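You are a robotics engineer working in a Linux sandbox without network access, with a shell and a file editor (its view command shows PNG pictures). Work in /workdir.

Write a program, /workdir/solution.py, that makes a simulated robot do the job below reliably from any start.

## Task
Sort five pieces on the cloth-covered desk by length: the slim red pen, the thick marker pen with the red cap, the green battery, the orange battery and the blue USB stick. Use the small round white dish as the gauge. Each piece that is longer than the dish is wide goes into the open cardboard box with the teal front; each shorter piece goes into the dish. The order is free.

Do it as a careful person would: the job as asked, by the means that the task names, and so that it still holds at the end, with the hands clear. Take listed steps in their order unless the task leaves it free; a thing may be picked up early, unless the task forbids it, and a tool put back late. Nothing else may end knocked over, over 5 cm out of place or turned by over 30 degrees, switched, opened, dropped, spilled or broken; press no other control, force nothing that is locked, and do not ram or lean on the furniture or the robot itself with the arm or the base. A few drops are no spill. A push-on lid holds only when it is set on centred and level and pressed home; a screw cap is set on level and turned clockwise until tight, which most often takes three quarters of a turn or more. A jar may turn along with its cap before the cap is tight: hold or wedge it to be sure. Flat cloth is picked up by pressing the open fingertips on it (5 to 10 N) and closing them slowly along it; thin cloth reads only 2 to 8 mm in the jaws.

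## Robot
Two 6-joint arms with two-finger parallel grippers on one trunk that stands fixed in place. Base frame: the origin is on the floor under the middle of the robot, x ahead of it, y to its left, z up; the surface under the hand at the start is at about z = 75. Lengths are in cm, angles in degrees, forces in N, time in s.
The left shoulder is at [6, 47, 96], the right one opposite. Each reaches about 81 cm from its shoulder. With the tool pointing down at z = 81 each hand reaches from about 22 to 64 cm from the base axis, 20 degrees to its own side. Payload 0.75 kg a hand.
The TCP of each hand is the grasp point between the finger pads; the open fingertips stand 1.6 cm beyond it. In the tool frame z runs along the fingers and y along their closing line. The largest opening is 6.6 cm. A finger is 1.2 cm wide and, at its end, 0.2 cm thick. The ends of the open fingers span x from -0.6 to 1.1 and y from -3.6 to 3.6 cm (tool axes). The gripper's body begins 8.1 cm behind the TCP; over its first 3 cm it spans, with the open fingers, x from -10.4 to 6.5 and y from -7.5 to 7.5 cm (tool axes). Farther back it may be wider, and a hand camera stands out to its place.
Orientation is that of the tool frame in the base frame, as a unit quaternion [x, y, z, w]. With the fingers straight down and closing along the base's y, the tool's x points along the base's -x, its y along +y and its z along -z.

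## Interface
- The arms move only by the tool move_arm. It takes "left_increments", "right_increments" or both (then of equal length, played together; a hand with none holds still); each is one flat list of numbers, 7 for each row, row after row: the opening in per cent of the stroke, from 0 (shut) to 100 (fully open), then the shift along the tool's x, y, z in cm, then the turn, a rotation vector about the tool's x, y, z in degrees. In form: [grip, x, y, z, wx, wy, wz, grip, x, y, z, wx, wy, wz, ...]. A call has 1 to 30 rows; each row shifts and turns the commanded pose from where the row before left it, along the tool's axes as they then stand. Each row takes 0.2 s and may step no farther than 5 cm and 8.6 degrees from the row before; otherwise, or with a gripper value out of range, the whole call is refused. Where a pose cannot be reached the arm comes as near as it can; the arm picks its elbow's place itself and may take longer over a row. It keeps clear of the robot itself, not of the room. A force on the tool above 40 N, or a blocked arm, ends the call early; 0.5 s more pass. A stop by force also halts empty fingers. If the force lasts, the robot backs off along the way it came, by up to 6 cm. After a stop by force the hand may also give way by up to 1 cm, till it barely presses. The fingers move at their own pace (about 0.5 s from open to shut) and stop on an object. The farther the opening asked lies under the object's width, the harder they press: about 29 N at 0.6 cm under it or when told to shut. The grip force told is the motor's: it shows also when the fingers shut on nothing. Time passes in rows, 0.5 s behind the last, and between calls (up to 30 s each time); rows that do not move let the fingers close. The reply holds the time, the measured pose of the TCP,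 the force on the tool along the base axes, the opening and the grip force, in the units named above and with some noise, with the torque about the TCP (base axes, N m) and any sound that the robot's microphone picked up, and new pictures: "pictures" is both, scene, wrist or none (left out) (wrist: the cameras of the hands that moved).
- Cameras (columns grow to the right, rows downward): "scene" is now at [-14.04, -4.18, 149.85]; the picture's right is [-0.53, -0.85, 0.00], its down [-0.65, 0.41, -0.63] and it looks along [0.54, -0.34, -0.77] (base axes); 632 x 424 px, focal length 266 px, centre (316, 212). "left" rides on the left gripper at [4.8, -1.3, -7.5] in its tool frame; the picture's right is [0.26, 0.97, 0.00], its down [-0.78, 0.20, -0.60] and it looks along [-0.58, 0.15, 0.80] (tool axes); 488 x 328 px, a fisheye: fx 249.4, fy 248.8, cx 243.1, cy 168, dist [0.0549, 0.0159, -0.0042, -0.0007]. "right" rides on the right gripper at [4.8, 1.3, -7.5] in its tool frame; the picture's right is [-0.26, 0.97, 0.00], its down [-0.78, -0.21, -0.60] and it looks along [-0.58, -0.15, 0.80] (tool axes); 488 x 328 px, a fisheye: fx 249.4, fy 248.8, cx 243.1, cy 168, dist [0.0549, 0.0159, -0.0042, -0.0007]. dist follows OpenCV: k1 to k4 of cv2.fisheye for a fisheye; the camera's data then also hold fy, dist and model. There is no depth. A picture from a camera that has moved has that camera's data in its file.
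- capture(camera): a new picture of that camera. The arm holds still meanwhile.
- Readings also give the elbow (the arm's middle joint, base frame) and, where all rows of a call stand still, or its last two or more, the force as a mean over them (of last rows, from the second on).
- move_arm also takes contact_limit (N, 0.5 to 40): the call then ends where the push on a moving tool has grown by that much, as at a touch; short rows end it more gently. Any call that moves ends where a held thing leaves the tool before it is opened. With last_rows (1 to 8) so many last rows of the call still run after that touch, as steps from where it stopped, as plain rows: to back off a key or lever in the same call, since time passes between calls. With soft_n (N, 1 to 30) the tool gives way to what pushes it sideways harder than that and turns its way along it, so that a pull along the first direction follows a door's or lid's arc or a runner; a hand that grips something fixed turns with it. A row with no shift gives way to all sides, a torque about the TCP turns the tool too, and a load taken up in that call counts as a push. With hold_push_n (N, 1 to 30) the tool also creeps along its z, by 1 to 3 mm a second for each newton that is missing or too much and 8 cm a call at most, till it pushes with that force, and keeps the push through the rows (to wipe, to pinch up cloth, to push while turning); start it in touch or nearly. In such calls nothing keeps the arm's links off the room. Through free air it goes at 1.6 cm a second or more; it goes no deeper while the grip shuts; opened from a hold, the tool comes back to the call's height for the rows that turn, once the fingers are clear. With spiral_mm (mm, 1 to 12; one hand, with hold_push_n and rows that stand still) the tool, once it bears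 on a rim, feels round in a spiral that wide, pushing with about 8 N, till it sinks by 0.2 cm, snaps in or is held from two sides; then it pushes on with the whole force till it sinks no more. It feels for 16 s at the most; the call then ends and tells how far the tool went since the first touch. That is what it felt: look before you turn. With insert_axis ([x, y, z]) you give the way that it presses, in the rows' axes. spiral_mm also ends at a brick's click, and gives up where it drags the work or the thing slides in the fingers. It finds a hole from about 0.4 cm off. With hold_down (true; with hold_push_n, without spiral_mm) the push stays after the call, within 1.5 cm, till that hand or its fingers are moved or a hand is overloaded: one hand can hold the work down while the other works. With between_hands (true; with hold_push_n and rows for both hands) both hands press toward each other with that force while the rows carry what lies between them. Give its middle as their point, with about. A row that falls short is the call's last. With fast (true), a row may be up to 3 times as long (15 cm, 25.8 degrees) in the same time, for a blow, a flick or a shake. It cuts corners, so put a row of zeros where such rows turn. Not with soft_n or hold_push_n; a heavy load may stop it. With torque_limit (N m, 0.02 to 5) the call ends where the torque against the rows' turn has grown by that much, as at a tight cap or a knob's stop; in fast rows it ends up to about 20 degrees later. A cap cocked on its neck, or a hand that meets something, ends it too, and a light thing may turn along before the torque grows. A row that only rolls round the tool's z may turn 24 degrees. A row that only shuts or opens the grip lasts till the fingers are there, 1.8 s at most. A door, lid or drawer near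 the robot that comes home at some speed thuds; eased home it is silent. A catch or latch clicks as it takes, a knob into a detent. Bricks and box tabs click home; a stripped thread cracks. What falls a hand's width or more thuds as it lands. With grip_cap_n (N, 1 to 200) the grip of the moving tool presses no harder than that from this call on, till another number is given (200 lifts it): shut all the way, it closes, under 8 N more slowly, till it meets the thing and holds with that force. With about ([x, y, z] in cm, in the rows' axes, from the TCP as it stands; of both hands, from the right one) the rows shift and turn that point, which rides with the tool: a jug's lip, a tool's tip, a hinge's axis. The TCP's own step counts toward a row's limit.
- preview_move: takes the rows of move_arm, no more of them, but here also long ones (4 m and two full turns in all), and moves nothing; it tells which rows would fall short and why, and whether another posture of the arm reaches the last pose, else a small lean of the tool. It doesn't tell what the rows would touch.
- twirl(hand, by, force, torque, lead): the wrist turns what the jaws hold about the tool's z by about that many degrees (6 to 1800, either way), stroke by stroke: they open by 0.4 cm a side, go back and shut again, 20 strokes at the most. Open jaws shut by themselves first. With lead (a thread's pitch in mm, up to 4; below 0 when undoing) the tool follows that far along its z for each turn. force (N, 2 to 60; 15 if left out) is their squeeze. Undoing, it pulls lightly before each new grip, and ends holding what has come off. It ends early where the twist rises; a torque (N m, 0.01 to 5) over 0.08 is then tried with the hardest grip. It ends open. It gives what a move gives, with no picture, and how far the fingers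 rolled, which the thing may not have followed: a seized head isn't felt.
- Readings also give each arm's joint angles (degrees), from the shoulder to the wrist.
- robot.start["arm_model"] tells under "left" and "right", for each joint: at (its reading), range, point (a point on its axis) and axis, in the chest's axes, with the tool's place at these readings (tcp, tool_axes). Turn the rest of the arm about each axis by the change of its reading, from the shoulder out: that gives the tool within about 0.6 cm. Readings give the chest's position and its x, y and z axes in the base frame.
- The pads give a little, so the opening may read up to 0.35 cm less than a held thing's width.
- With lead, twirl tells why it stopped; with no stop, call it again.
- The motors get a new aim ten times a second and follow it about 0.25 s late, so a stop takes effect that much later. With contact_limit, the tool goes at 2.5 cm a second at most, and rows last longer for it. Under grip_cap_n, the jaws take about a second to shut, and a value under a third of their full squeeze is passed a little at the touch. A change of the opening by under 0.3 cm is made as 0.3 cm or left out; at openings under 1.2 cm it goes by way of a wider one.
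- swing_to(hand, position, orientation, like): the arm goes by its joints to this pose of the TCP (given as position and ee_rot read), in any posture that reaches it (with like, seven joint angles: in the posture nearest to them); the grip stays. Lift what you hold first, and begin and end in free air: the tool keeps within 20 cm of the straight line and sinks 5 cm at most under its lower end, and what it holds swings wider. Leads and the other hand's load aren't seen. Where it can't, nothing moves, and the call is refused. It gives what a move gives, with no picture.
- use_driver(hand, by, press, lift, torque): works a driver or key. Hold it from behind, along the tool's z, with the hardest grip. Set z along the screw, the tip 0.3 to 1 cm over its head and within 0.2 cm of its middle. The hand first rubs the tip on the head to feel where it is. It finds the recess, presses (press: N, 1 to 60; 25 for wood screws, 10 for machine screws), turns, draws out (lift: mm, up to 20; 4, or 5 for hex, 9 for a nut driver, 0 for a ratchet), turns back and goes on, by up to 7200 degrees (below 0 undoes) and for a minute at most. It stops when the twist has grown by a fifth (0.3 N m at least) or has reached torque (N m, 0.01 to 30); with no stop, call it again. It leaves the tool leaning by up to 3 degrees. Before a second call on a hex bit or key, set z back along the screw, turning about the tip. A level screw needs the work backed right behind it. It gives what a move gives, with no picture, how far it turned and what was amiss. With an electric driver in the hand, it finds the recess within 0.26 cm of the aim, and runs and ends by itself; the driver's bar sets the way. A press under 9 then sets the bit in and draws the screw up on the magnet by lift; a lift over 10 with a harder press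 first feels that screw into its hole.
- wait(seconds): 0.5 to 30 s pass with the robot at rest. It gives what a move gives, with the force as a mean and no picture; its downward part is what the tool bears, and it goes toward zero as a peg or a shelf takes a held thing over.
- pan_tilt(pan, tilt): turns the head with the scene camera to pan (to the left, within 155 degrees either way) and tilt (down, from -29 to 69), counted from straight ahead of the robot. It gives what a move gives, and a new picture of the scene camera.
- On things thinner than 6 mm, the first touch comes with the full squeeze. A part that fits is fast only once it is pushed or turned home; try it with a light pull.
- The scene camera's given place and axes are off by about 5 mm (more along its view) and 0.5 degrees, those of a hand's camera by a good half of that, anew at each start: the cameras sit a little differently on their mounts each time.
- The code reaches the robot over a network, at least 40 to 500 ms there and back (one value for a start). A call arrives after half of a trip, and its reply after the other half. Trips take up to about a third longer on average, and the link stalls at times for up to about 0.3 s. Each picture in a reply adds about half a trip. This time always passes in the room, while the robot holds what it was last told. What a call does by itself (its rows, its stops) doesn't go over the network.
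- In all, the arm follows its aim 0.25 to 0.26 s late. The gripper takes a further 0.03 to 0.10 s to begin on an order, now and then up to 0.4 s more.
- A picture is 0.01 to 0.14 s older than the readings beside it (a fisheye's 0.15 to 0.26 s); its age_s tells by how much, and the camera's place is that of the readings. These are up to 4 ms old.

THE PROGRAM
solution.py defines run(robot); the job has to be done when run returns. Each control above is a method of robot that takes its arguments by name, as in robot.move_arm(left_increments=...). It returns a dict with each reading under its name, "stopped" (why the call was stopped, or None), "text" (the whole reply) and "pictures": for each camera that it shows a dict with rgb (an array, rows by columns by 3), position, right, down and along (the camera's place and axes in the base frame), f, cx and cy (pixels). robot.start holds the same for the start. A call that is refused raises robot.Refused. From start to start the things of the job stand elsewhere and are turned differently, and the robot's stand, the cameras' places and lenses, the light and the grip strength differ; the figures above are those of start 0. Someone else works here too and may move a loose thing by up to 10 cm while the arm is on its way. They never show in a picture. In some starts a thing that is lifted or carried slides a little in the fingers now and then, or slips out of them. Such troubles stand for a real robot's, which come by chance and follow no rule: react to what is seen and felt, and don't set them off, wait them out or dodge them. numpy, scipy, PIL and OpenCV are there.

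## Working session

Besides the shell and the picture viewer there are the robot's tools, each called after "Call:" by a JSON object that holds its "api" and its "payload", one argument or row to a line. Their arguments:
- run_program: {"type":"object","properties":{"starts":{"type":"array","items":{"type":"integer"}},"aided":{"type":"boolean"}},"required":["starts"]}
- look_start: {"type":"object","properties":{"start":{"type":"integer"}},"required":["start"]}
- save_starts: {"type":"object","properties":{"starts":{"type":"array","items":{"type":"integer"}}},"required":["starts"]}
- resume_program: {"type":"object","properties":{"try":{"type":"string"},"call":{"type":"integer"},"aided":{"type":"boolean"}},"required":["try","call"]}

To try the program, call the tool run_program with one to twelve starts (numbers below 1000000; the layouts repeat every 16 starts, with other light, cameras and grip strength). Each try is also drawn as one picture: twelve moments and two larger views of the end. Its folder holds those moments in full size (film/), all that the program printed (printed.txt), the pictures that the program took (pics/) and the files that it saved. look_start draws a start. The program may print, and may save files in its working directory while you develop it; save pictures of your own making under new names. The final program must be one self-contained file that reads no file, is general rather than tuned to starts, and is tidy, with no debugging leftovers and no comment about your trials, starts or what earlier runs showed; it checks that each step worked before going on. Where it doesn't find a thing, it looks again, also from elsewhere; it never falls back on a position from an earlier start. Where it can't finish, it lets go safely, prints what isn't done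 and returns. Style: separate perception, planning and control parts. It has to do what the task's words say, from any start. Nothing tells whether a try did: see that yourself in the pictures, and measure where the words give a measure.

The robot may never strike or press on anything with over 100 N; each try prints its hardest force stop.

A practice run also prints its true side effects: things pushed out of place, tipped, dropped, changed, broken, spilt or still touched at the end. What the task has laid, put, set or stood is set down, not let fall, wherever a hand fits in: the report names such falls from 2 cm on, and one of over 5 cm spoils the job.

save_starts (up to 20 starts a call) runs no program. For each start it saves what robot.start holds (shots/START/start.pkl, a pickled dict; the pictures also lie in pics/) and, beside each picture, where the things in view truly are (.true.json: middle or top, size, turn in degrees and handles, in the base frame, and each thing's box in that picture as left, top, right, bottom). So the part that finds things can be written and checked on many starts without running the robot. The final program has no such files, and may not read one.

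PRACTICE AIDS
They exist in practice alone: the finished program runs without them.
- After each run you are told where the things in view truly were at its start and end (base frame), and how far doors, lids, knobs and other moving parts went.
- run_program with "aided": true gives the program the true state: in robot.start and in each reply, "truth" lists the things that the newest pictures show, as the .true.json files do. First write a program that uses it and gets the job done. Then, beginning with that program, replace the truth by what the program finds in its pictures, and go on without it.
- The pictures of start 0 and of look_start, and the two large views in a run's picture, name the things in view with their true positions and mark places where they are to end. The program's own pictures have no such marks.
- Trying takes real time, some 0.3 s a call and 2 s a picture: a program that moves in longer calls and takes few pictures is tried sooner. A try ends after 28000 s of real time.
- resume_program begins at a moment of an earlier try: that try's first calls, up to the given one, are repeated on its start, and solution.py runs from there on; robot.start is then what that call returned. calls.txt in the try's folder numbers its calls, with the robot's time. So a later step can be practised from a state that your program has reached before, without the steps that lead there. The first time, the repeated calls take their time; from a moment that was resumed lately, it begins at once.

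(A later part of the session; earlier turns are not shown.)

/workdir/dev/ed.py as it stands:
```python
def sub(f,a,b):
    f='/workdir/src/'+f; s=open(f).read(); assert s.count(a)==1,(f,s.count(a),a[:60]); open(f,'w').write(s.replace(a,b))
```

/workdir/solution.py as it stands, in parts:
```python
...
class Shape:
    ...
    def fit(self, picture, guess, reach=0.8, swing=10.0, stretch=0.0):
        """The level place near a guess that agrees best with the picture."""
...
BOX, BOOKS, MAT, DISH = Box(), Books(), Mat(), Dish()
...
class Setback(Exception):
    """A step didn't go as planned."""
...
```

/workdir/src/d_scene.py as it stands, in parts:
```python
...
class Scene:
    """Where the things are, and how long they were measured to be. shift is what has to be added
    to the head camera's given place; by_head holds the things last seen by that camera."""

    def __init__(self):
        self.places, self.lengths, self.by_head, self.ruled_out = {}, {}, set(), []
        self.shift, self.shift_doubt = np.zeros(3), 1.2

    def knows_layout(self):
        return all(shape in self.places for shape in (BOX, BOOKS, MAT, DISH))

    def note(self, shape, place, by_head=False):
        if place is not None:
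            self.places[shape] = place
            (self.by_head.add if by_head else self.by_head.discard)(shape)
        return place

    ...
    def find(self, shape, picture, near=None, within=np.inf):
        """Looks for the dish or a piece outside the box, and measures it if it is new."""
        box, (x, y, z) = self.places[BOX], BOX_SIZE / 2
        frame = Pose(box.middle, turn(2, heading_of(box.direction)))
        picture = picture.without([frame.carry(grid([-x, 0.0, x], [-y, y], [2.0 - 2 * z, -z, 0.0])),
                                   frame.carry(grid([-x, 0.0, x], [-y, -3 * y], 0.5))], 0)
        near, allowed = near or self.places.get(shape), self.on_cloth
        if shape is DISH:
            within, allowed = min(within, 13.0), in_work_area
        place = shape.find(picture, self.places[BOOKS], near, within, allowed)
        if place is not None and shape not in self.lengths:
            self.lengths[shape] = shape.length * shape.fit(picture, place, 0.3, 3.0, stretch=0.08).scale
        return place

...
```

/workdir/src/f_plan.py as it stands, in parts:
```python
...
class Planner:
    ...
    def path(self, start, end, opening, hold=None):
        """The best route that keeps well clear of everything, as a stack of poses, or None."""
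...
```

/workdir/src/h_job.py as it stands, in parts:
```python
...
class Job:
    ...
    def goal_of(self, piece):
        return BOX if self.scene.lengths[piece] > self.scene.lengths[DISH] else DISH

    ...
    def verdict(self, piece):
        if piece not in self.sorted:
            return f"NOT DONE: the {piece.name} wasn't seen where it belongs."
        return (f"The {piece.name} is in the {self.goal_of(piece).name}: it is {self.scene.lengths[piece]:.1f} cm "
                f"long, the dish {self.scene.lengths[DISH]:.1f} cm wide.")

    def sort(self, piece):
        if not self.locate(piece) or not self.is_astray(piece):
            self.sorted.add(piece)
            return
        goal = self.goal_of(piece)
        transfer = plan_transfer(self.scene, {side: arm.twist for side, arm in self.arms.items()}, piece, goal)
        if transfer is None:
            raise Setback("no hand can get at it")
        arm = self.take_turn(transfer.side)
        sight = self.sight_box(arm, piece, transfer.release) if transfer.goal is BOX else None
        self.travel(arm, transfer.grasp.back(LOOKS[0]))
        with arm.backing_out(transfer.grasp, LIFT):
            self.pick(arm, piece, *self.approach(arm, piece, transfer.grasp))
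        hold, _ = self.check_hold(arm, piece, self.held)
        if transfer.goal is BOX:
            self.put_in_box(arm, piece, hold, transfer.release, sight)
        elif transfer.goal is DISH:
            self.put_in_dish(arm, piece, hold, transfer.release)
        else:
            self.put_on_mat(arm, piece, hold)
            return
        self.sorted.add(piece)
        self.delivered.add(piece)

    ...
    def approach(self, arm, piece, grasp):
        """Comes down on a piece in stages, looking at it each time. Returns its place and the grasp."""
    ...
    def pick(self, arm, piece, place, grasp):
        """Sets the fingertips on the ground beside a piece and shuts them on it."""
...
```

```bash
cd /workdir; python - <<'EOF'
import sys; sys.path.insert(0,'dev')
from ed import sub
sub('d_scene.py','''    """Where the things are, and how long they were measured to be. shift is what has to be added
    to the head camera's given place; by_head holds the things last seen by that camera."""''',
'''    """Where the things are, and the lengths that were measured of them. shift is what has to be
    added to the head camera's given place; by_head holds the things last seen by that camera."""''')
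sub('d_scene.py','''    def note(self, shape, place, by_head=False):''','''    def length_of(self, shape):
        return float(np.median(self.lengths[shape]))

    def note(self, shape, place, by_head=False):''')
sub('d_scene.py','''and measures it if it is new."""''','''and measures it."""''')
sub('d_scene.py','''        if place is not None and shape not in self.lengths:
            self.lengths[shape] = shape.length * shape.fit(picture, place, 0.3, 3.0, stretch=0.08).scale
''','''        if place is not None and (place.seen > 0.7 or shape not in self.lengths):
            scale = shape.fit(picture, place, 0.3, 3.0, stretch=0.08).scale
            self.lengths.setdefault(shape, []).append(scale * shape.length)
''')
sub('h_job.py','''        return BOX if self.scene.lengths[piece] > self.scene.lengths[DISH] else DISH''',
'''        return BOX if self.scene.length_of(piece) > self.scene.length_of(DISH) else DISH''')
sub('h_job.py','''{self.scene.lengths[piece]:.1f} cm "
                f"long, the dish {self.scene.lengths[DISH]:.1f} cm wide.")''','''{self.scene.length_of(piece):.1f} cm "
                f"long, the dish {self.scene.length_of(DISH):.1f} cm wide.")''')
sub('h_job.py','''            self.pick(arm, piece, *self.approach(arm, piece, transfer.grasp))
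''','''            place, grasp = self.approach(arm, piece, transfer.grasp)
            if self.goal_of(piece) is not goal:
                raise Setback("from near by it measures otherwise against the dish")
            self.pick(arm, piece, place, grasp)
''')
EOF
grep -n "lengths" src/*.py dev/hook.py; sh dev/build.sh final; python -c "import solution"; awk 'length>120' solution.py; cat src/e_model.py src/f_plan.py
```

```text
src/d_scene.py:15:    """Where the things are, and the lengths that were measured of them. shift is what has to be
src/d_scene.py:19:        self.places, self.lengths, self.by_head, self.ruled_out = {}, {}, set(), []
src/d_scene.py:26:        return float(np.median(self.lengths[shape]))
src/d_scene.py:70:        if place is not None and (place.seen > 0.7 or shape not in self.lengths):
src/d_scene.py:72:            self.lengths.setdefault(shape, []).append(scale * shape.length)
src/h_job.py:135:        if not (piece in self.scene.lengths and self.goal_of(piece) is BOX and self.box_shows(piece)):
# ======================================================================================
# Planning: the arm, and what is in its way
# ======================================================================================

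def tool_axes(heading, tilt=0.0, roll=0.0):
    """Fingers down and the camera facing the heading; then the fingers tilted toward the
    heading and rolled about it."""
    return turn(2, heading) @ turn(0, roll) @ turn(1, 180.0 - np.asarray(tilt, float))


def wrist_offset(side, pose):
    return pose.position - HAND_LENGTH * pose.axes[..., 2] - SHOULDERS[side]


def joints_of(side, pose):
    """Waist, lean of upper arm and forearm from the vertical, and the wrist's three angles."""
    wrist = wrist_offset(side, pose)
    reach = np.clip(norm(wrist), 5.0, UPPER_ARM + FOREARM)
    waist, lean = heading_of(wrist), np.degrees(np.arccos(unit(wrist)[..., 2]))

    def corner(own, other):
        return np.degrees(np.arccos(np.clip((own ** 2 + reach ** 2 - other ** 2) / (2 * own * reach), -1, 1)))

    upper, fore = lean - corner(UPPER_ARM, FOREARM), lean + corner(FOREARM, UPPER_ARM)
    m = np.swapaxes(turn(2, waist) @ turn(1, fore), -1, -2) @ pose.axes
    angles = np.degrees([np.arctan2(m[..., 1, 2], m[..., 0, 2]), np.arccos(np.clip(m[..., 2, 2], -1, 1)),
                         np.arctan2(m[..., 2, 1], -m[..., 2, 0])])
    return np.stack([waist, upper, fore, *angles], -1)


def links_of(side, joints):
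    """The elbow, the wrist and the tool's pose at these joint angles."""
    waist, upper, fore, swivel, bend, spin = np.moveaxis(joints, -1, 0)
    elbow = SHOULDERS[side] + UPPER_ARM * (turn(2, waist) @ turn(1, upper))[..., 2]
    forearm = turn(2, waist) @ turn(1, fore)
    wrist = elbow + FOREARM * forearm[..., 2]
    axes = forearm @ turn(2, swivel) @ turn(1, bend) @ turn(2, spin)
    return elbow, wrist, Pose(wrist + HAND_LENGTH * axes[..., 2], axes)


def joint_slack(side, pose):
    """How far, in degrees, a pose stays from the joints' limits and from singular postures."""
    _, upper, _, swivel, bend, spin = np.moveaxis(joints_of(side, pose), -1, 0)
    stretch = UPPER_ARM + FOREARM - norm(wrist_offset(side, pose))
    camera_off_forearm = np.maximum(88.0 - bend, 112.0 - np.abs(spin))
    return np.minimum.reduce([80.5 - upper, 5.0 * (stretch - 0.7), (bend - 12.0) / 2, 123.0 - bend,
                              170.0 - np.abs(swivel), 170.0 - np.abs(spin), camera_off_forearm])


def hand_balls():
    """Balls (x, y, z, radius) in the tool frame that cover the hand behind the fingers."""
    rail = grid([-1.3, 1.6], np.linspace(-6.7, 6.7, 8), [-8.6, -10.4], 1.15)
    front_camera = grid(5.4, [-1.3, 1.3], [-8.1, -10.0], 1.4)
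    rear_camera = grid([-9.2, -6.0], [-2.8, 0.0, 2.8], [-10.2, -12.5], 1.4)
    motor = grid(0.0, 0.0, [-13.0, -16.5, -20.0], 3.6)
    return np.vstack([rail, front_camera, rear_camera, motor])


HAND_BALLS = hand_balls()
# Balls along the forearm: distance from the wrist, and radius.
FOREARM_BALLS = np.array([(4.0, 3.9), (7.0, 4.3), (10.0, 4.3), (14.0, 2.8), (17.0, 2.5),
                          (20.0, 2.5), (23.0, 2.5), (27.0, 3.0)])


class Obstacles:
    """Distances from the things of a scene, leaving out the piece that is being handled."""
    CLUTTER_Z = DESK_Z + 4.0

    def __init__(self, scene, handled=None):
        self.box, self.books, self.mat, self.dish = (scene.places[shape] for shape in (BOX, BOOKS, MAT, DISH))
        self.lid = self.box.shifted(BOX_SIZE[1] * level(heading_of(self.box.direction) - 90.0))
        self.back = max(self.dish.middle[0] + DISH.length / 2, self.books.middle[0] + 18.0) + 4.0
        self.pieces = [(piece, scene.places[piece]) for piece in PIECES
                       if piece is not handled and piece in scene.places]

    def from_fixtures(self, points):
        """From the robot's plate, books, box and lid, and the unknown back of the desk."""
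        x, z = points[..., 0], points[..., 2]
        return np.minimum.reduce([
            outside(x - PLATE_FRONT, z - PLATE_TOP), self.back - x,
            outside(beside(self.books, BOOKS_SIZE, points), z - BOOKS_Z),
            outside(beside(self.box, BOX_SIZE, points), z - RIM_Z),
            outside(beside(self.lid, BOX_SIZE, points), z - RIM_Z - 1.2)])

    def from_dish(self, points, doubt=0.0):
        """From the dish, with its inner slope taken to be nearer to the middle by doubt."""
        radius, rim = norm((points - self.dish.middle)[..., :2]), DISH.length / 2
        run, rise = rim * (1.0 - DISH_FLAT), DISH_HEIGHT - DISH_FLOOR
        above = points[..., 2] - DESK_Z - DISH_FLOOR
        slope = (above * run - (radius + doubt - rim + run) * rise) / np.hypot(run, rise)
        return np.where(radius < rim, np.minimum(above, np.maximum(slope, above - rise)),
                        outside(radius - rim, above - rise))

    def from_pieces(self, points):
        nearest = np.full(points.shape[:-1], 50.0)
        for piece, place in self.pieces:
            excess = np.abs(place.local(points)) - np.array([piece.length, piece.width, piece.height]) / 2
            nearest = np.minimum(nearest, outside(*np.moveaxis(excess, -1, 0)))
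        return nearest

    def overlap(self, points, radius):
        """How far discs around the points reach over the pieces, seen from above."""
        return sum((np.maximum(radius - beside(place, (piece.length, piece.width), points), 0.0)
                    for piece, place in self.pieces), np.zeros(points.shape[:-1]))

    def from_clutter(self, points):
        """From low things that may stand anywhere off the mat."""
        z = points[..., 2]
        return np.minimum(outside(-beside(self.mat, MAT_SIZE, points), z - self.CLUTTER_Z), z - MAT_Z - 1.5)

    def from_all(self, points):
        return np.minimum.reduce([self.from_fixtures(points), self.from_dish(points), self.from_clutter(points)])

    def hazard(self, points):
        """Roughly how likely a piece that fell from these points is to be lost: off the desk's
        front, which is just before the mat, or among the things beside the mat and the books."""
        x, y, z = np.moveaxis(points, -1, 0)
        inside = np.minimum.reduce([x - self.mat.middle[0] + MAT_SIZE[1] / 2 + 1.5,
                                    self.mat.middle[1] + MAT_SIZE[0] / 2 + 8.0 - y,
                                    y - self.books.middle[1] + BOOKS_SIZE[0] / 2 + 4.0])
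        return np.exp(-np.maximum(inside, 0.0) / (0.3 * (z - DESK_Z) + 0.5))

    def in_sight(self, picture, spots):
        """Whether a camera sees the spots, each with some of the ground around it."""
        around = spots[:, None] + 2.0 * level(np.arange(0.0, 360.0, 60.0))
        lines = spots[:, None] + np.arange(1.0, 30.0)[:, None] * unit(picture.position - spots)[:, None]
        return ((picture.sample("free", picture.project(around)).mean(-1) > 0.9)
                & (self.from_fixtures(lines).min(-1) > 0.5))

    def arm_room(self, side, pose):
        """The least distance of hand and forearm, less what is uncertain about their places."""
        elbow, wrist, _ = links_of(side, joints_of(side, pose))
        forearm = wrist[..., None, :] + unit(elbow - wrist)[..., None, :] * FOREARM_BALLS[:, :1]
        radii = np.r_[HAND_BALLS[:, 3] + 0.03 * norm(HAND_BALLS[:, :3]), FOREARM_BALLS[:, 1] + 0.6]
        balls = np.concatenate([pose.carry(HAND_BALLS[:, :3]), forearm], -2)
        return (self.from_all(balls) - radii).min(-1)


def fingers_at(pose, opening):
    points = finger_points(opening, 9)
    return pose.carry(points.reshape(*points.shape[:-4], -1, 3))


def robot_hulls(side, pose, opening):
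    """Groups of points whose hulls cover the plate and one arm."""
    elbow, wrist, _ = links_of(side, joints_of(side, pose))
    around = np.vstack([np.eye(3), -np.eye(3)])
    hand = pose.carry(HAND_BALLS[:, :3])[:, None] + around * HAND_BALLS[:, 3, None, None]
    return [grid([0.0, PLATE_FRONT], [-60.0, 60.0], [PLATE_FOOT, PLATE_TOP]), hand.reshape(-1, 3),
            fingers_at(pose, opening), np.vstack([wrist + 4.5 * around, elbow + 4.0 * around]),
            np.vstack([SHOULDERS[side] + 5.0 * around, elbow + 4.0 * around])]


def held_points(piece, hold, pose):
    return pose.carry(piece.axis(hold.middle, hold.direction))


# ======================================================================================
# Planning: grasps, releases, views and paths
# ======================================================================================

LOOKS = (13.0, 8.0, 3.8)
LIFT, HOVER = 4.5, 8.0
PARKED = {side: Pose(SHOULDERS[side] + [24.0, 0.0, 20.0], tool_axes(0.0)) for side in SIDES}
FEASIBLE = 9.0


def crowding(room):
    """The cost of a clearance: 3 at none, 1 at half a centimetre, next to nothing at two."""
    return 3.0 * np.exp(-np.maximum(room, 0.0) / 0.45) - 12.0 * np.minimum(room, 0.0)


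@dataclass(frozen=True)
class Move:
    """A pose at which the fingers shut or open, the way that leads to it, and what it costs.
    numbers are the planner's own parameters, from which it can take the plan up again."""
    pose: Pose
    way: np.ndarray
    opening: float
    cost: float
    numbers: np.ndarray

    def back(self, distance):
        return self.pose.shifted(-distance * self.way)


class Planner:
    """Plans for one arm and one piece. Poses are true ones; the twist gives the motors' pose."""

    def __init__(self, scene, side, twist, piece=None):
        self.side, self.piece, self.obstacles = side, piece, Obstacles(scene, piece)
        self.untwist = from_rotvec(-twist)

    def for_motors(self, pose):
        return Pose(pose.position, self.untwist @ pose.axes)

    def slack(self, pose):
        return joint_slack(self.side, self.for_motors(pose))

    def line_of(self, pose, way, distances):
        """The poses so far back along the way, as [distance, trial]."""
        positions = pose.position - np.reshape(distances, (-1, 1, 1)) * way
        return Pose(positions, np.broadcast_to(pose.axes, positions.shape + (3,)))

    def arm_cost(self, line):
        slack = self.slack(line).min(0)
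        return (crowding(self.obstacles.arm_room(self.side, line).min(0))
                + 2.5 * np.exp(-np.maximum(slack, 0.0) / 2.5) - 4.0 * np.minimum(slack, 0.0))

    def azimuth(self, point):
        return heading_of(point - SHOULDERS[self.side])

    def grasp(self, place, is_long, facing, tilt, tilt_spread=0.0):
        """A grasp across the piece, looking along it toward the end that is nearer to the heading
        facing. A long piece is taken near its rear end, so that most of it will reach into the box."""
        piece, obstacles = self.piece, self.obstacles
        sense = np.copysign(1.0, dot(place.direction, level(facing)))
        heading, floor = heading_of(sense * place.direction), place.middle[2] - piece.height / 2
        if is_long:
            ideal, less, more = piece.length / 2 - 3.0, 2.2, 0.6
        else:
            ideal, less, more = -sense * (piece.bands[0].start + piece.bands[0].end) / 2, 1.0, 1.0

        def poses(rows):
            lean, roll, opening, rear = rows.T
            axes = tool_axes(heading, lean, roll)
            pose = Pose(place.middle - rear[:, None] * level(heading) - axes @ TIP, axes)
            spare = fingers_at(pose, opening)[..., 2].min(-1) - floor
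            return pose.shifted(-axes[..., 2] * (spare / axes[:, 2, 2])[:, None]), tool_axes(heading, lean)[..., 2]

        def merit(rows):
            lean, roll, opening, rear = rows.T
            line = self.line_of(*poses(rows), [0.0, *LOOKS])
            fingers = fingers_at(line, opening)
            bite = piece.height / 2 - (opening / 2 + 0.2) * np.abs(np.sin(np.radians(roll)))
            return -(self.arm_cost(line) + crowding(obstacles.from_fixtures(fingers).min((0, 2)))
                     + crowding(obstacles.from_dish(fingers[0]).min(-1) + 0.2)
                     + crowding(np.maximum(obstacles.from_pieces(fingers[0]).min(-1), -0.4) + 0.45)
                     + crowding((opening - piece.width) / 2) + crowding(4.0 * bite - 0.6)
                     + 0.4 * (lean / 40.0) ** 2 + 0.3 * (roll / 15.0) ** 2 + 0.4 * (rear - ideal) ** 2
                     + 0.02 * (lean - tilt) ** 2 + 0.05 * opening)

        row, value = best_of(merit, [tilt, 0.0, piece.width + 2.0, ideal], [tilt_spread, 10.0, 0.7, 0.6],
                             [-25.0, -26.0, piece.width + 0.9, ideal - less],
                             [46.0, 26.0, piece.width + 3.0, ideal + more], count=48, rounds=6)
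        pose, way = poses(row[None])
        return Move(Pose(pose.position[0], pose.axes[0]), way[0], row[2], -value, np.array([heading, row[0]]))

    def lay(self, hold, centre, spot_cost, before=None):
        """A pose in which the held piece is just above the ground, somewhere around the centre."""
        piece, obstacles, opening = self.piece, self.obstacles, self.piece.width + 1.0

        def poses(rows):
            heading, tilt, roll, x, y, lift = rows.T
            axes = tool_axes(heading, tilt, roll)
            return Pose(centre + vectors(x, y, lift + piece.height / 2) - axes @ hold.middle, axes)

        def merit(rows):
            pose = poses(rows)
            line = self.line_of(pose, pose.axes[..., 2], [0.0, 3.0, HOVER])
            fingers, rod = fingers_at(line, opening)[:2], held_points(piece, hold, line)[:2]

            def room(points):
                return np.minimum.reduce([obstacles.from_fixtures(points) - 1.0, obstacles.from_dish(points, 0.9),
                                          obstacles.from_pieces(points) + 0.25, points[..., 2] - MAT_Z]).min((0, 2))

            slope = (pose.axes @ hold.direction)[:, 2]
            return -(self.arm_cost(line) + crowding(room(fingers) + 0.35)
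                     + crowding(room(rod) - piece.height / 2 + 0.45) + spot_cost(rod[0])
                     + 0.4 * rows[:, 5] ** 2 + 2.0 * slope ** 2
                     + 0.2 * (rows[:, 1] / 40.0) ** 2 + 0.3 * (rows[:, 2] / 20.0) ** 2
                     + 0.1 * (((rows - start) / spread)[:, :3] ** 2).sum(1))

        if before is None:
            start, spread = [self.azimuth(centre), 20.0, 0.0, 0.0, 0.0, 1.0], [35.0, 15.0, 10.0, 2.0, 2.0, 0.5]
        else:
            start, spread = before.numbers, [4.0, 3.0, 3.0, 0.7, 0.7, 0.4]
        row, value = best_of(merit, start, spread, [-400, -50, -35, -12, -12, 0.2], [400, 55, 35, 12, 12, 7.0],
                             count=100, rounds=10)
        pose = poses(row[None])
        return Move(Pose(pose.position[0], pose.axes[0]), pose.axes[0, :, 2], opening, -value, row)

    def into_dish(self, hold, before=None):
        """Lays the piece near the dish's middle, beside those that are there already."""
        centre = vectors(*self.obstacles.dish.middle[:2], DESK_Z + DISH_FLOOR)

        def untidy(rod):
            radii = norm((rod - centre)[..., :2])
            return (np.maximum(radii.max(-1) - 3.0, 0.0) ** 2 + np.maximum(radii.mean(-1) - 2.6, 0.0) ** 2
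                    + 1.5 * self.obstacles.overlap(rod, self.piece.width / 2 + 0.3).mean(-1))

        return self.lay(hold, centre, untidy, before)

    def onto_mat(self, hold):
        """Lays the piece on open ground, in line with the other arm and near to it."""
        mat, other = self.obstacles.mat, SHOULDERS[SIDES[self.side == "left"]]

        def awkward(rod):
            middle, direction = rod.mean(-2), unit(rod[:, -1] - rod[:, 0])
            room = np.minimum(self.obstacles.from_fixtures(rod) - 6.0, self.obstacles.from_pieces(rod) - 3.0)
            room = np.minimum(room, -beside(mat, MAT_SIZE, rod) - 1.0).min(-1)
            return (crowding(room / 2 + 0.7) + 0.08 * (norm(middle - other) - norm(mat.middle - other) + 10.0)
                    + 0.5 * np.cross(direction, unit(middle - other))[:, 2] ** 2)

        return self.lay(hold, mat.middle, awkward)

    def into_box(self, hold, before=None):
        """A pose just above the rim, with the piece hanging into the box and the jaws across it.
        The piece slants, with its foot toward one end wall, so that it has room to lie down."""
        piece, box = self.piece, self.obstacles.box
        down = np.sign(-hold.direction[0] + hold.direction[2]) * hold.direction
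        opening, heading = piece.width + 2.0, heading_of(box.direction)

        def poses(rows):
            skew, tilt, along, lift = rows.T
            axes = tool_axes(heading + skew, tilt)
            middle = box.middle + along[:, None] * box.direction - axes @ hold.middle
            return Pose(vectors(middle[:, 0], middle[:, 1], RIM_Z + lift), axes)

        def merit(rows):
            pose = poses(rows)
            line = self.line_of(pose, -UP, [0.0, piece.length])
            rod = held_points(piece, hold, pose)
            local = np.abs(box.local(rod)) + piece.width / 2
            foot = rod[..., 2].min(-1) - piece.height / 2 - BOOKS_Z
            slant = pose.axes @ down
            slope, sense = np.degrees(np.arcsin(-slant[:, 2])), np.sign(slant @ box.direction)
            spare = BOX_SIZE[0] / 2 - (sense[:, None] * box.local(rod)[..., 0]).max(-1)
            return -(self.arm_cost(line) + crowding(self.obstacles.from_fixtures(fingers_at(pose, opening)).min(-1))
                     + crowding(0.6 * (BOX_SIZE[0] / 2 - local[..., 0].max(-1)))
                     + crowding(BOX_SIZE[1] / 2 - local[..., 1].max(-1)) + crowding(foot - 1.0)
                     + 0.02 * foot ** 2 + 0.002 * (slope - 72.0) ** 2 + 0.04 * (spare - 2.8) ** 2
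                     + 0.4 * (wrapped(rows[:, 0], 180) / 25.0) ** 2)

        if before is None:
            starts, spread = [[0.0, -60.0, 0.0, 3.0], [180.0, -60.0, 0.0, 3.0]], [12.0, 15.0, 2.0, 1.0]
        else:
            starts, spread = [before.numbers], [3.0, 12.0, 1.5, 1.0]
        row, value = max((best_of(merit, start, spread, [-40, -100, -5, 0], [220, 15, 5, 8], count=64)
                          for start in starts), key=lambda result: result[1])
        pose = poses(row[None])
        return Move(Pose(pose.position[0], pose.axes[0]), -UP, opening, -value, row)

    def view_of(self, spot):
        """A pose from which the hand's camera looks down at a spot, past the open fingers."""
        def poses(rows):
            axes = tool_axes(rows[:, 0], rows[:, 1])
            return Pose(spot - axes @ [-2.0, 0.0, 0.0] - rows[:, 2:] * axes[..., 2], axes)

        def merit(rows):
            pose = poses(rows)
            eye = pose.carry(EYE[None])
            sight = spot + np.linspace(0.06, 0.9, 14)[:, None] * (eye - spot)
            room = np.minimum(self.obstacles.from_all(fingers_at(pose, FULL_OPENING)).min(-1),
                              self.obstacles.arm_room(self.side, pose))
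            return -(self.arm_cost(self.line_of(pose, UP, [0.0])) + crowding(room - 2.5)
                     + crowding(self.obstacles.from_fixtures(sight).min(-1) + 0.3)
                     + (rows[:, 1] / 40.0) ** 2 + ((rows[:, 2] - 20.0) / 10.0) ** 2)

        row, value = best_of(merit, [self.azimuth(spot), 10.0, 22.0], [30.0, 15.0, 4.0], count=64)
        pose = poses(row[None])
        return Move(Pose(pose.position[0], pose.axes[0]), pose.axes[0, :, 2], FULL_OPENING, -value, row)

    def view_into_box(self, along):
        """A pose from which the hand's camera sees the box's floor, from over a spot of its length."""
        box = self.obstacles.box

        def poses(rows):
            skew, tilt, ahead, height = rows.T
            axes = tool_axes(heading_of(box.direction) + skew, tilt)
            return Pose(box.middle + np.outer(ahead, box.direction) + np.outer(height, UP) - axes @ EYE, axes)

        def merit(rows):
            pose = poses(rows)
            room = self.obstacles.from_all(fingers_at(pose, FULL_OPENING)).min(-1)
            off = np.c_[wrapped(rows[:, 0], 180.0), rows[:, 1:] - [-40.0, along, 17.0]] / [20.0, 20.0, 2.5, 3.0]
            return -(self.arm_cost(self.line_of(pose, UP, [0.0])) + crowding(room - 3.0) + (off ** 2).sum(1))

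        row, value = max((best_of(merit, [skew, -45.0, along, 17.0], [8.0, 12.0, 2.0, 1.0], count=48)
                          for skew in (0.0, 180.0)), key=lambda result: result[1])
        pose = poses(row[None])
        return Move(Pose(pose.position[0], pose.axes[0]), -UP, FULL_OPENING, -value, row)

    def raised(self, pose, z):
        """The pose lifted to a height, and drawn toward the shoulder if it is out of reach there."""
        pose = pose.shifted(max(z - pose.position[2], 0.0) * UP)
        wrist = wrist_offset(self.side, pose)
        excess = norm(wrist[:2]) - np.sqrt(max(57.0 ** 2 - wrist[2] ** 2, 100.0))
        return pose.shifted(-max(excess, 0.0) * level(heading_of(wrist)))

    def leg(self, start, end, straight):
        """Poses from one to another in which the joints turn evenly, or the tool goes straight."""
        first, last = (joints_of(self.side, self.for_motors(pose)) for pose in (start, end))
        count = int(max(np.abs(last - first).max() / 4.5, norm(end.position - start.position) / 2.2)) + 1
        shares = np.linspace(0.0, 1.0, count + 1)[1:, None]
        swept = links_of(self.side, first + shares * (last - first))[2]
        positions = start.position + shares * (end.position - start.position) if straight else swept.position
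        return Pose(positions, self.untwist.T @ swept.axes)

    def routes(self, start, end, carrying):
        """Lists of poses to go through. A carried piece may first be taken in from the desk's
        edge and over the mat, low down."""
        openings = [[start]]
        if carrying and start.position[2] < BOOKS_Z + 5.0:
            drawn_in = self.raised(start.shifted([2.3, 0.0, 0.0]), BOOKS_Z + 2.5)
            toward_mat = (self.obstacles.mat.middle - drawn_in.position) * [1, 1, 0]
            openings += [[start, drawn_in]] + [
                [start, drawn_in, self.raised(drawn_in.shifted(share * toward_mat), 0.0)] for share in (0.5, 0.9)]

        def above(pose):
            return [[]] + [[self.raised(pose, z)] for z in np.arange(88.0, 125.0, 6.0) if z > pose.position[2]]

        return [[*stops, *up, *over, end] for stops in openings for up in above(stops[-1]) for over in above(end)]

    def path(self, start, end, opening, hold=None):
        """The best route that keeps well clear of everything, as a stack of poses, or None."""
        def rated(stops, straight):
            legs = [self.leg(a, b, straight) for a, b in zip(stops, stops[1:])]
            poses = Pose(*(np.concatenate(part) for part in zip(*legs)))
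            points, risk = fingers_at(poses, opening), 0.0
            if hold is not None:
                rod = held_points(self.piece, hold, poses)
                points = np.concatenate([points, rod - UP], -2)
                risk = (0.8 * self.obstacles.hazard(rod.mean(-2)).sum() + 0.04 * rod[..., 2].max()
                        + 8.0 * np.exp(-self.obstacles.from_fixtures(rod).min(-1) / 0.9).sum())
            room = np.minimum(self.obstacles.arm_room(self.side, poses), self.obstacles.from_all(points).min(-1))
            slack, turns = self.slack(poses), np.diff(joints_of(self.side, self.for_motors(poses)), axis=0)
            fault = max(min(room[0], room[-1], 1.0) - room.min(), min(slack[0], slack[-1], 0.0) - slack.min(),
                        0.2 * np.abs(turns).max(initial=0.0) - 2.4, 0.0)
            cost = (4.0 * fault + 4.0 * np.exp(-np.maximum(room, -1.0) / 0.8).sum() + 0.02 * len(room)
                    + risk + 0.3 * (not straight))
            return fault > 1.0, cost, poses

        blocked, _, poses = min((rated(stops, straight) for stops in self.routes(start, end, hold is not None)
                                 for straight in (True, False)), key=lambda rating: rating[:2])
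        return None if blocked else poses


class Transfer(NamedTuple):
    """A plan for one piece: which arm takes it how, and where it lets go of it."""
    side: str
    grasp: Move
    release: Move
    goal: Shape


def hold_of(place, pose):
    """A piece's place in the frame of the tool."""
    return Place((place.middle - pose.position) @ pose.axes, place.direction @ pose.axes)


def plan_transfer(scene, twists, piece, goal):
    """The cheapest way to take a piece to its goal. If there is none, a way to take it to a
    handier spot on the mat; failing that, None."""
    place = scene.places[piece]
    planners = {side: Planner(scene, side, twists[side], piece) for side in SIDES}
    grasps = [(side, planners[side].grasp(place, goal is BOX, heading_of(sense * place.direction), tilt))
              for side in SIDES for sense in (1, -1) for tilt in (-15.0, 0.0, 15.0, 28.0, 40.0)]
    grasps = sorted((pair for pair in grasps if pair[1].cost < FEASIBLE), key=lambda pair: pair[1].cost)

    def cheapest(target, release_of):
        best, least = None, np.inf
        for side, grasp in grasps[:8]:
            if grasp.cost + 1.5 < least:
                release = release_of(planners[side], hold_of(place, grasp.pose))
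                if release.cost < FEASIBLE and grasp.cost + release.cost < least:
                    best, least = Transfer(side, grasp, release, target), grasp.cost + release.cost
        return best

    return (cheapest(goal, Planner.into_box if goal is BOX else Planner.into_dish)
            or cheapest(MAT, Planner.onto_mat))
```

Call:
{"api": "run_program", "payload": {
  "starts": [162,163,164,165,166,167,168,169,170,171,172,173]
}}

```text
start 162: the program ran to its end; ended at 346 s after 260 calls; force stops 0; side effects: none; picture: runs/014_start162/film.png
truly, at the start (base frame, cm): pen middle [34.8, 9.8, 75.8], turned 12.0 degrees; software box middle [45.7, -11.1, 86.8], turned -90.0 degrees; marker pen middle [30.5, -7.0, 75.9], turned -90.0 degrees; rechargeable battery middle [50.0, 19.0, 76.0], turned -90.0 degrees; trinket dish middle [60.0, 10.0, 76.2], turned -90.0 degrees; rechargeable battery middle [47.8, 8.1, 76.0], turned 154.0 degrees; usb stick middle [42.0, 17.5, 75.8], turned 0.0 degrees; software box lid middle [51.5, -11.2, 94.2], turned to 170.0 degrees (shut 0.0, open 170.0); handbook cover middle [46.1, -12.0, 79.9], turned to -0.0 degrees (shut 0.0, open 175.0); handbook middle [46.0, -12.0, 78.7], turned -91.0 degrees; mouse mat middle [41.3, 13.2, 75.1], turned -90.0 degrees; course book middle [46.0, -12.1, 76.2], turned -91.0 degrees
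truly, at the end (base frame, cm): pen middle [45.8, -11.2, 82.9], turned 87.0 degrees; software box middle [45.7, -11.1, 86.8], turned -90.0 degrees; marker pen middle [44.3, -6.1, 87.1], turned 0.0 degrees; rechargeable battery middle [59.5, 9.1, 76.5], turned 121.0 degrees; trinket dish middle [61.0, 9.7, 76.2], turned -90.0 degrees; rechargeable battery middle [61.5, 11.6, 76.5], turned 165.0 degrees; usb stick middle [62.1, 9.2, 76.6], turned 55.0 degrees; left key middle [42.9, 46.7, 75.9], slid to -0.0 (shut 0.0, open 0.2); second ctrl key middle [42.7, 50.0, 75.9], slid to -0.0 (shut 0.0, open 0.2); down key middle [43.0, 44.8, 75.9], slid to -0.0 (shut 0.0, open 0.2); menu key middle [42.6, 53.1, 75.9], slid to -0.0 (shut 0.0, open 0.2); right key middle [43.1, 42.9, 75.9], slid to -0.0 (shut 0.0, open 0.2); second shift key middle [44.6, 50.6, 76.0], slid to -0.0 (shut 0.0, open 0.2); up key middle [44.9, 44.9, 76.0], slid to -0.0 (shut 0.0, open 0.2); second alt key middle [42.4, 55.7, 75.9], slid to -0.0 (shut 0.0, open 0.2); slash key middle [44.4, 53.6, 76.0], slid to -0.0 (shut 0.0, open 0.2)
truly, parts that move: software box lid turns from 0 (shut) to 170 (open) degrees: 170 at the start, 170 to 170 on the way, 170 at the end; handbook cover turns from 0 (shut) to 175 (open) degrees: -0 at the start, -0 to -0 on the way, -0 at the end; left key slides from 0 (shut) to 2 (open) mm: -0 at the start, -0 to -0 on the way, -0 at the end; second ctrl key slides from 0 (shut) to 2 (open) mm: -0 at the start, -0 to -0 on the way, -0 at the end; down key slides from 0 (shut) to 2 (open) mm: -0 at the start, -0 to -0 on the way, -0 at the end; menu key slides from 0 (shut) to 2 (open) mm: -0 at the start, -0 to -0 on the way, -0 at the end; right key slides from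 0 (shut) to 2 (open) mm: -0 at the start, -0 to -0 on the way, -0 at the end; second shift key slides from 0 (shut) to 2 (open) mm: -0 at the start, -0 to -0 on the way, -0 at the end
green battery: it lies elsewhere than was thought.
slim red pen: the left arm was stopped: stopped in row 5 (left hand): the held thing left the tool; the commanded pose is now the measured one.
The blue USB stick is in the dish: it is 5.8 cm long, the dish 11.3 cm wide.
The green battery is in the dish: it is 5.2 cm long, the dish 11.3 cm wide.
The orange battery is in the dish: it is 5.1 cm long, the dish 11.3 cm wide.
The slim red pen is in the box: it is 14.7 cm long, the dish 11.3 cm wide.
The thick marker pen is in the box: it is 13.4 cm long, the dish 11.3 cm wide.

start 163: the program ran to its end; ended at 308 s after 236 calls; force stops 0; side effects: none; picture: runs/014_start163/film.png
truly, at the start (base frame, cm): pen middle [32.3, 9.0, 75.8], turned -97.0 degrees; software box middle [40.7, -16.1, 86.8], turned -90.0 degrees; marker pen middle [25.5, -12.0, 75.9], turned -90.0 degrees; rechargeable battery middle [45.0, 14.0, 76.0], turned -90.0 degrees; trinket dish middle [56.9, 5.6, 76.2], turned 93.0 degrees; rechargeable battery middle [46.2, 3.4, 76.0], turned 52.0 degrees; usb stick middle [37.0, 12.5, 75.8], turned 0.0 degrees; software box lid middle [46.5, -16.2, 94.2], turned to 170.0 degrees (shut 0.0, open 170.0); handbook cover middle [41.1, -17.0, 79.9], turned to -0.0 degrees (shut 0.0, open 175.0); handbook middle [41.0, -17.0, 78.7], turned -91.0 degrees; mouse mat middle [36.3, 8.2, 75.1], turned -90.0 degrees; course book middle [41.0, -17.1, 76.2], turned -91.0 degrees; keypad enter key middle [39.5, 29.7, 75.9], slid to -0.0 (shut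 0.0, open 0.2); keypad dot key middle [38.4, 31.5, 75.9], slid to -0.0 (shut 0.0, open 0.2); keypad plus key middle [42.3, 29.8, 76.2], slid to -0.0 (shut 0.0, open 0.2); keypad three key middle [40.3, 31.6, 76.0], slid to -0.0 (shut 0.0, open 0.2)
truly, at the end (base frame, cm): pen middle [41.7, -16.1, 82.7], turned 102.0 degrees; software box middle [40.7, -16.1, 86.8], turned -90.0 degrees; marker pen middle [40.1, -16.1, 82.8], turned -99.0 degrees; rechargeable battery middle [57.6, 7.2, 76.5], turned -25.0 degrees; trinket dish middle [56.9, 5.6, 76.2], turned 93.0 degrees; rechargeable battery middle [55.7, 4.1, 76.5], turned 141.0 degrees; usb stick middle [56.9, 5.4, 76.3], turned 52.0 degrees; software box lid middle [46.5, -16.2, 94.2], turned to 170.0 degrees (shut 0.0, open 170.0); menu key middle [37.5, 48.1, 75.9], slid to -0.0 (shut 0.0, open 0.2); second ctrl key middle [37.7, 45.0, 75.9], slid to -0.0 (shut 0.0, open 0.2); second alt key middle [37.4, 50.7, 75.9], slid to -0.0 (shut 0.0, open 0.2); slash key middle [39.4, 48.6, 76.0], slid to -0.0 (shut 0.0, open 0.2); second shift key middle [39.6, 45.6, 76.0], slid to -0.0 (shut 0.0, open 0.2); dot key middle [39.3, 50.5, 76.0], slid to -0.0 (shut 0.0, open 0.2); left key middle [37.9, 41.7, 75.9], slid to -0.0 (shut 0.0, open 0.2); comma key middle [39.2, 52.4, 76.0], slid to -0.0 (shut 0.0, open 0.2)
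truly, parts that move: software box lid turns from 0 (shut) to 170 (open) degrees: 170 at the start, 170 to 170 on the way, 170 at the end; handbook cover turns from 0 (shut) to 175 (open) degrees: -0 at the start, -0 to -0 on the way, -0 at the end; keypad enter key slides from 0 (shut) to 2 (open) mm: -0 at the start, -0 to -0 on the way, -0 at the end; keypad dot key slides from 0 (shut) to 2 (open) mm: -0 at the start, -0 to -0 on the way, -0 at the end; keypad plus key slides from 0 (shut) to 2 (open) mm: -0 at the start, -0 to -0 on the way, -0 at the end; keypad three key slides from 0 (shut) to 2 (open) mm: -0 at the start, -0 to -0 on the way, -0 at the end; menu key slides from 0 (shut) to 2 (open) mm: -0 at the start, -0 to -0 on the way, -0 at the end; second ctrl key slides from 0 (shut) to 2 (open) mm: -0 at the start, -0 to -0 on the way, -0 at the end
blue USB stick: it lies elsewhere than was thought.
The blue USB stick is in the dish: it is 5.3 cm long, the dish 11.0 cm wide.
The green battery is in the dish: it is 5.0 cm long, the dish 11.0 cm wide.
The orange battery is in the dish: it is 5.0 cm long, the dish 11.0 cm wide.
The slim red pen is in the box: it is 13.8 cm long, the dish 11.0 cm wide.
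The thick marker pen is in the box: it is 13.3 cm long, the dish 11.0 cm wide.

start 164: the program ran to its end; ended at 306 s after 226 calls; force stops 0; side effects: none; picture: runs/014_start164/film.png
truly, at the start (base frame, cm): pen middle [31.6, 0.9, 75.8], turned -96.0 degrees; software box middle [40.7, -21.1, 86.8], turned -90.0 degrees; marker pen middle [25.5, -17.0, 75.9], turned -90.0 degrees; rechargeable battery middle [45.0, 9.0, 76.0], turned -90.0 degrees; trinket dish middle [55.0, 0.0, 76.2], turned -90.0 degrees; rechargeable battery middle [39.7, -4.5, 76.0], turned 25.0 degrees; usb stick middle [37.0, 7.5, 75.8], turned 0.0 degrees; software box lid middle [46.5, -21.2, 94.2], turned to 170.0 degrees (shut 0.0, open 170.0); mouse mat middle [36.3, 3.2, 75.1], turned -90.0 degrees; handbook cover middle [41.1, -22.0, 79.9], turned to -0.0 degrees (shut 0.0, open 175.0); handbook middle [41.0, -22.0, 78.7], turned -91.0 degrees; keypad enter key middle [39.5, 24.7, 75.9], slid to -0.0 (shut 0.0, open 0.2); keypad dot key middle [38.4, 26.5, 75.9], slid to -0.0 (shut 0.0, open 0.2); keypad plus key middle [42.3, 24.8, 76.2], slid to -0.0 (shut 0.0, open 0.2); keypad three key middle [40.3, 26.6, 76.0], slid to -0.0 (shut 0.0, open 0.2); keypad minus key middle [44.2, 24.9, 76.4], slid to -0.0 (shut 0.0, open 0.2)
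truly, at the end (base frame, cm): pen middle [41.3, -21.1, 83.0], turned 85.0 degrees; software box middle [40.7, -21.1, 86.8], turned -90.0 degrees; marker pen middle [41.0, -21.4, 84.4], turned -77.0 degrees; rechargeable battery middle [53.6, -1.2, 76.5], turned -47.0 degrees; trinket dish middle [55.0, 0.0, 76.2], turned -90.0 degrees; rechargeable battery middle [56.1, 1.0, 76.5], turned -48.0 degrees; usb stick middle [54.7, 0.1, 76.3], turned 42.0 degrees; software box lid middle [46.5, -21.1, 94.2], turned to 170.0 degrees (shut 0.0, open 170.0); second alt key middle [37.4, 45.7, 75.9], slid to -0.0 (shut 0.0, open 0.2); menu key middle [37.5, 43.1, 75.9], slid to -0.0 (shut 0.0, open 0.2); space bar middle [37.0, 53.0, 75.9], slid to -0.0 (shut 0.0, open 0.2); second ctrl key middle [37.7, 40.0, 75.9], slid to -0.0 (shut 0.0, open 0.2); v key middle [38.8, 54.9, 76.0], slid to -0.0 (shut 0.0, open 0.2); second shift key middle [39.6, 40.6, 76.0], slid to -0.0 (shut 0.0, open 0.2); headphone plug middle [52.0, -54.5, 79.3], turned -90.0 degrees; enter key middle [41.5, 40.2, 76.2], slid to -0.0 (shut 0.0, open 0.2)
truly, parts that move: software box lid turns from 0 (shut) to 170 (open) degrees: 170 at the start, 170 to 170 on the way, 170 at the end; handbook cover turns from 0 (shut) to 175 (open) degrees: -0 at the start, -0 to -0 on the way, -0 at the end; keypad enter key slides from 0 (shut) to 2 (open) mm: -0 at the start, -0 to -0 on the way, -0 at the end; keypad dot key slides from 0 (shut) to 2 (open) mm: -0 at the start, -0 to -0 on the way, -0 at the end; keypad plus key slides from 0 (shut) to 2 (open) mm: -0 at the start, -0 to -0 on the way, -0 at the end; keypad three key slides from 0 (shut) to 2 (open) mm: -0 at the start, -0 to -0 on the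 way, -0 at the end; keypad minus key slides from 0 (shut) to 2 (open) mm: -0 at the start, -0 to -0 on the way, -0 at the end; second alt key slides from 0 (shut) to 2 (open) mm: -0 at the start, -0 to -0 on the way, -0 at the end
The blue USB stick is in the dish: it is 5.1 cm long, the dish 11.3 cm wide.
The green battery is in the dish: it is 4.9 cm long, the dish 11.3 cm wide.
The orange battery is in the dish: it is 4.9 cm long, the dish 11.3 cm wide.
The slim red pen is in the box: it is 13.9 cm long, the dish 11.3 cm wide.
The thick marker pen is in the box: it is 13.2 cm long, the dish 11.3 cm wide.

start 165: the program ran to its end; ended at 376 s after 221 calls; force stops 0; side effects: none; picture: runs/014_start165/film.png
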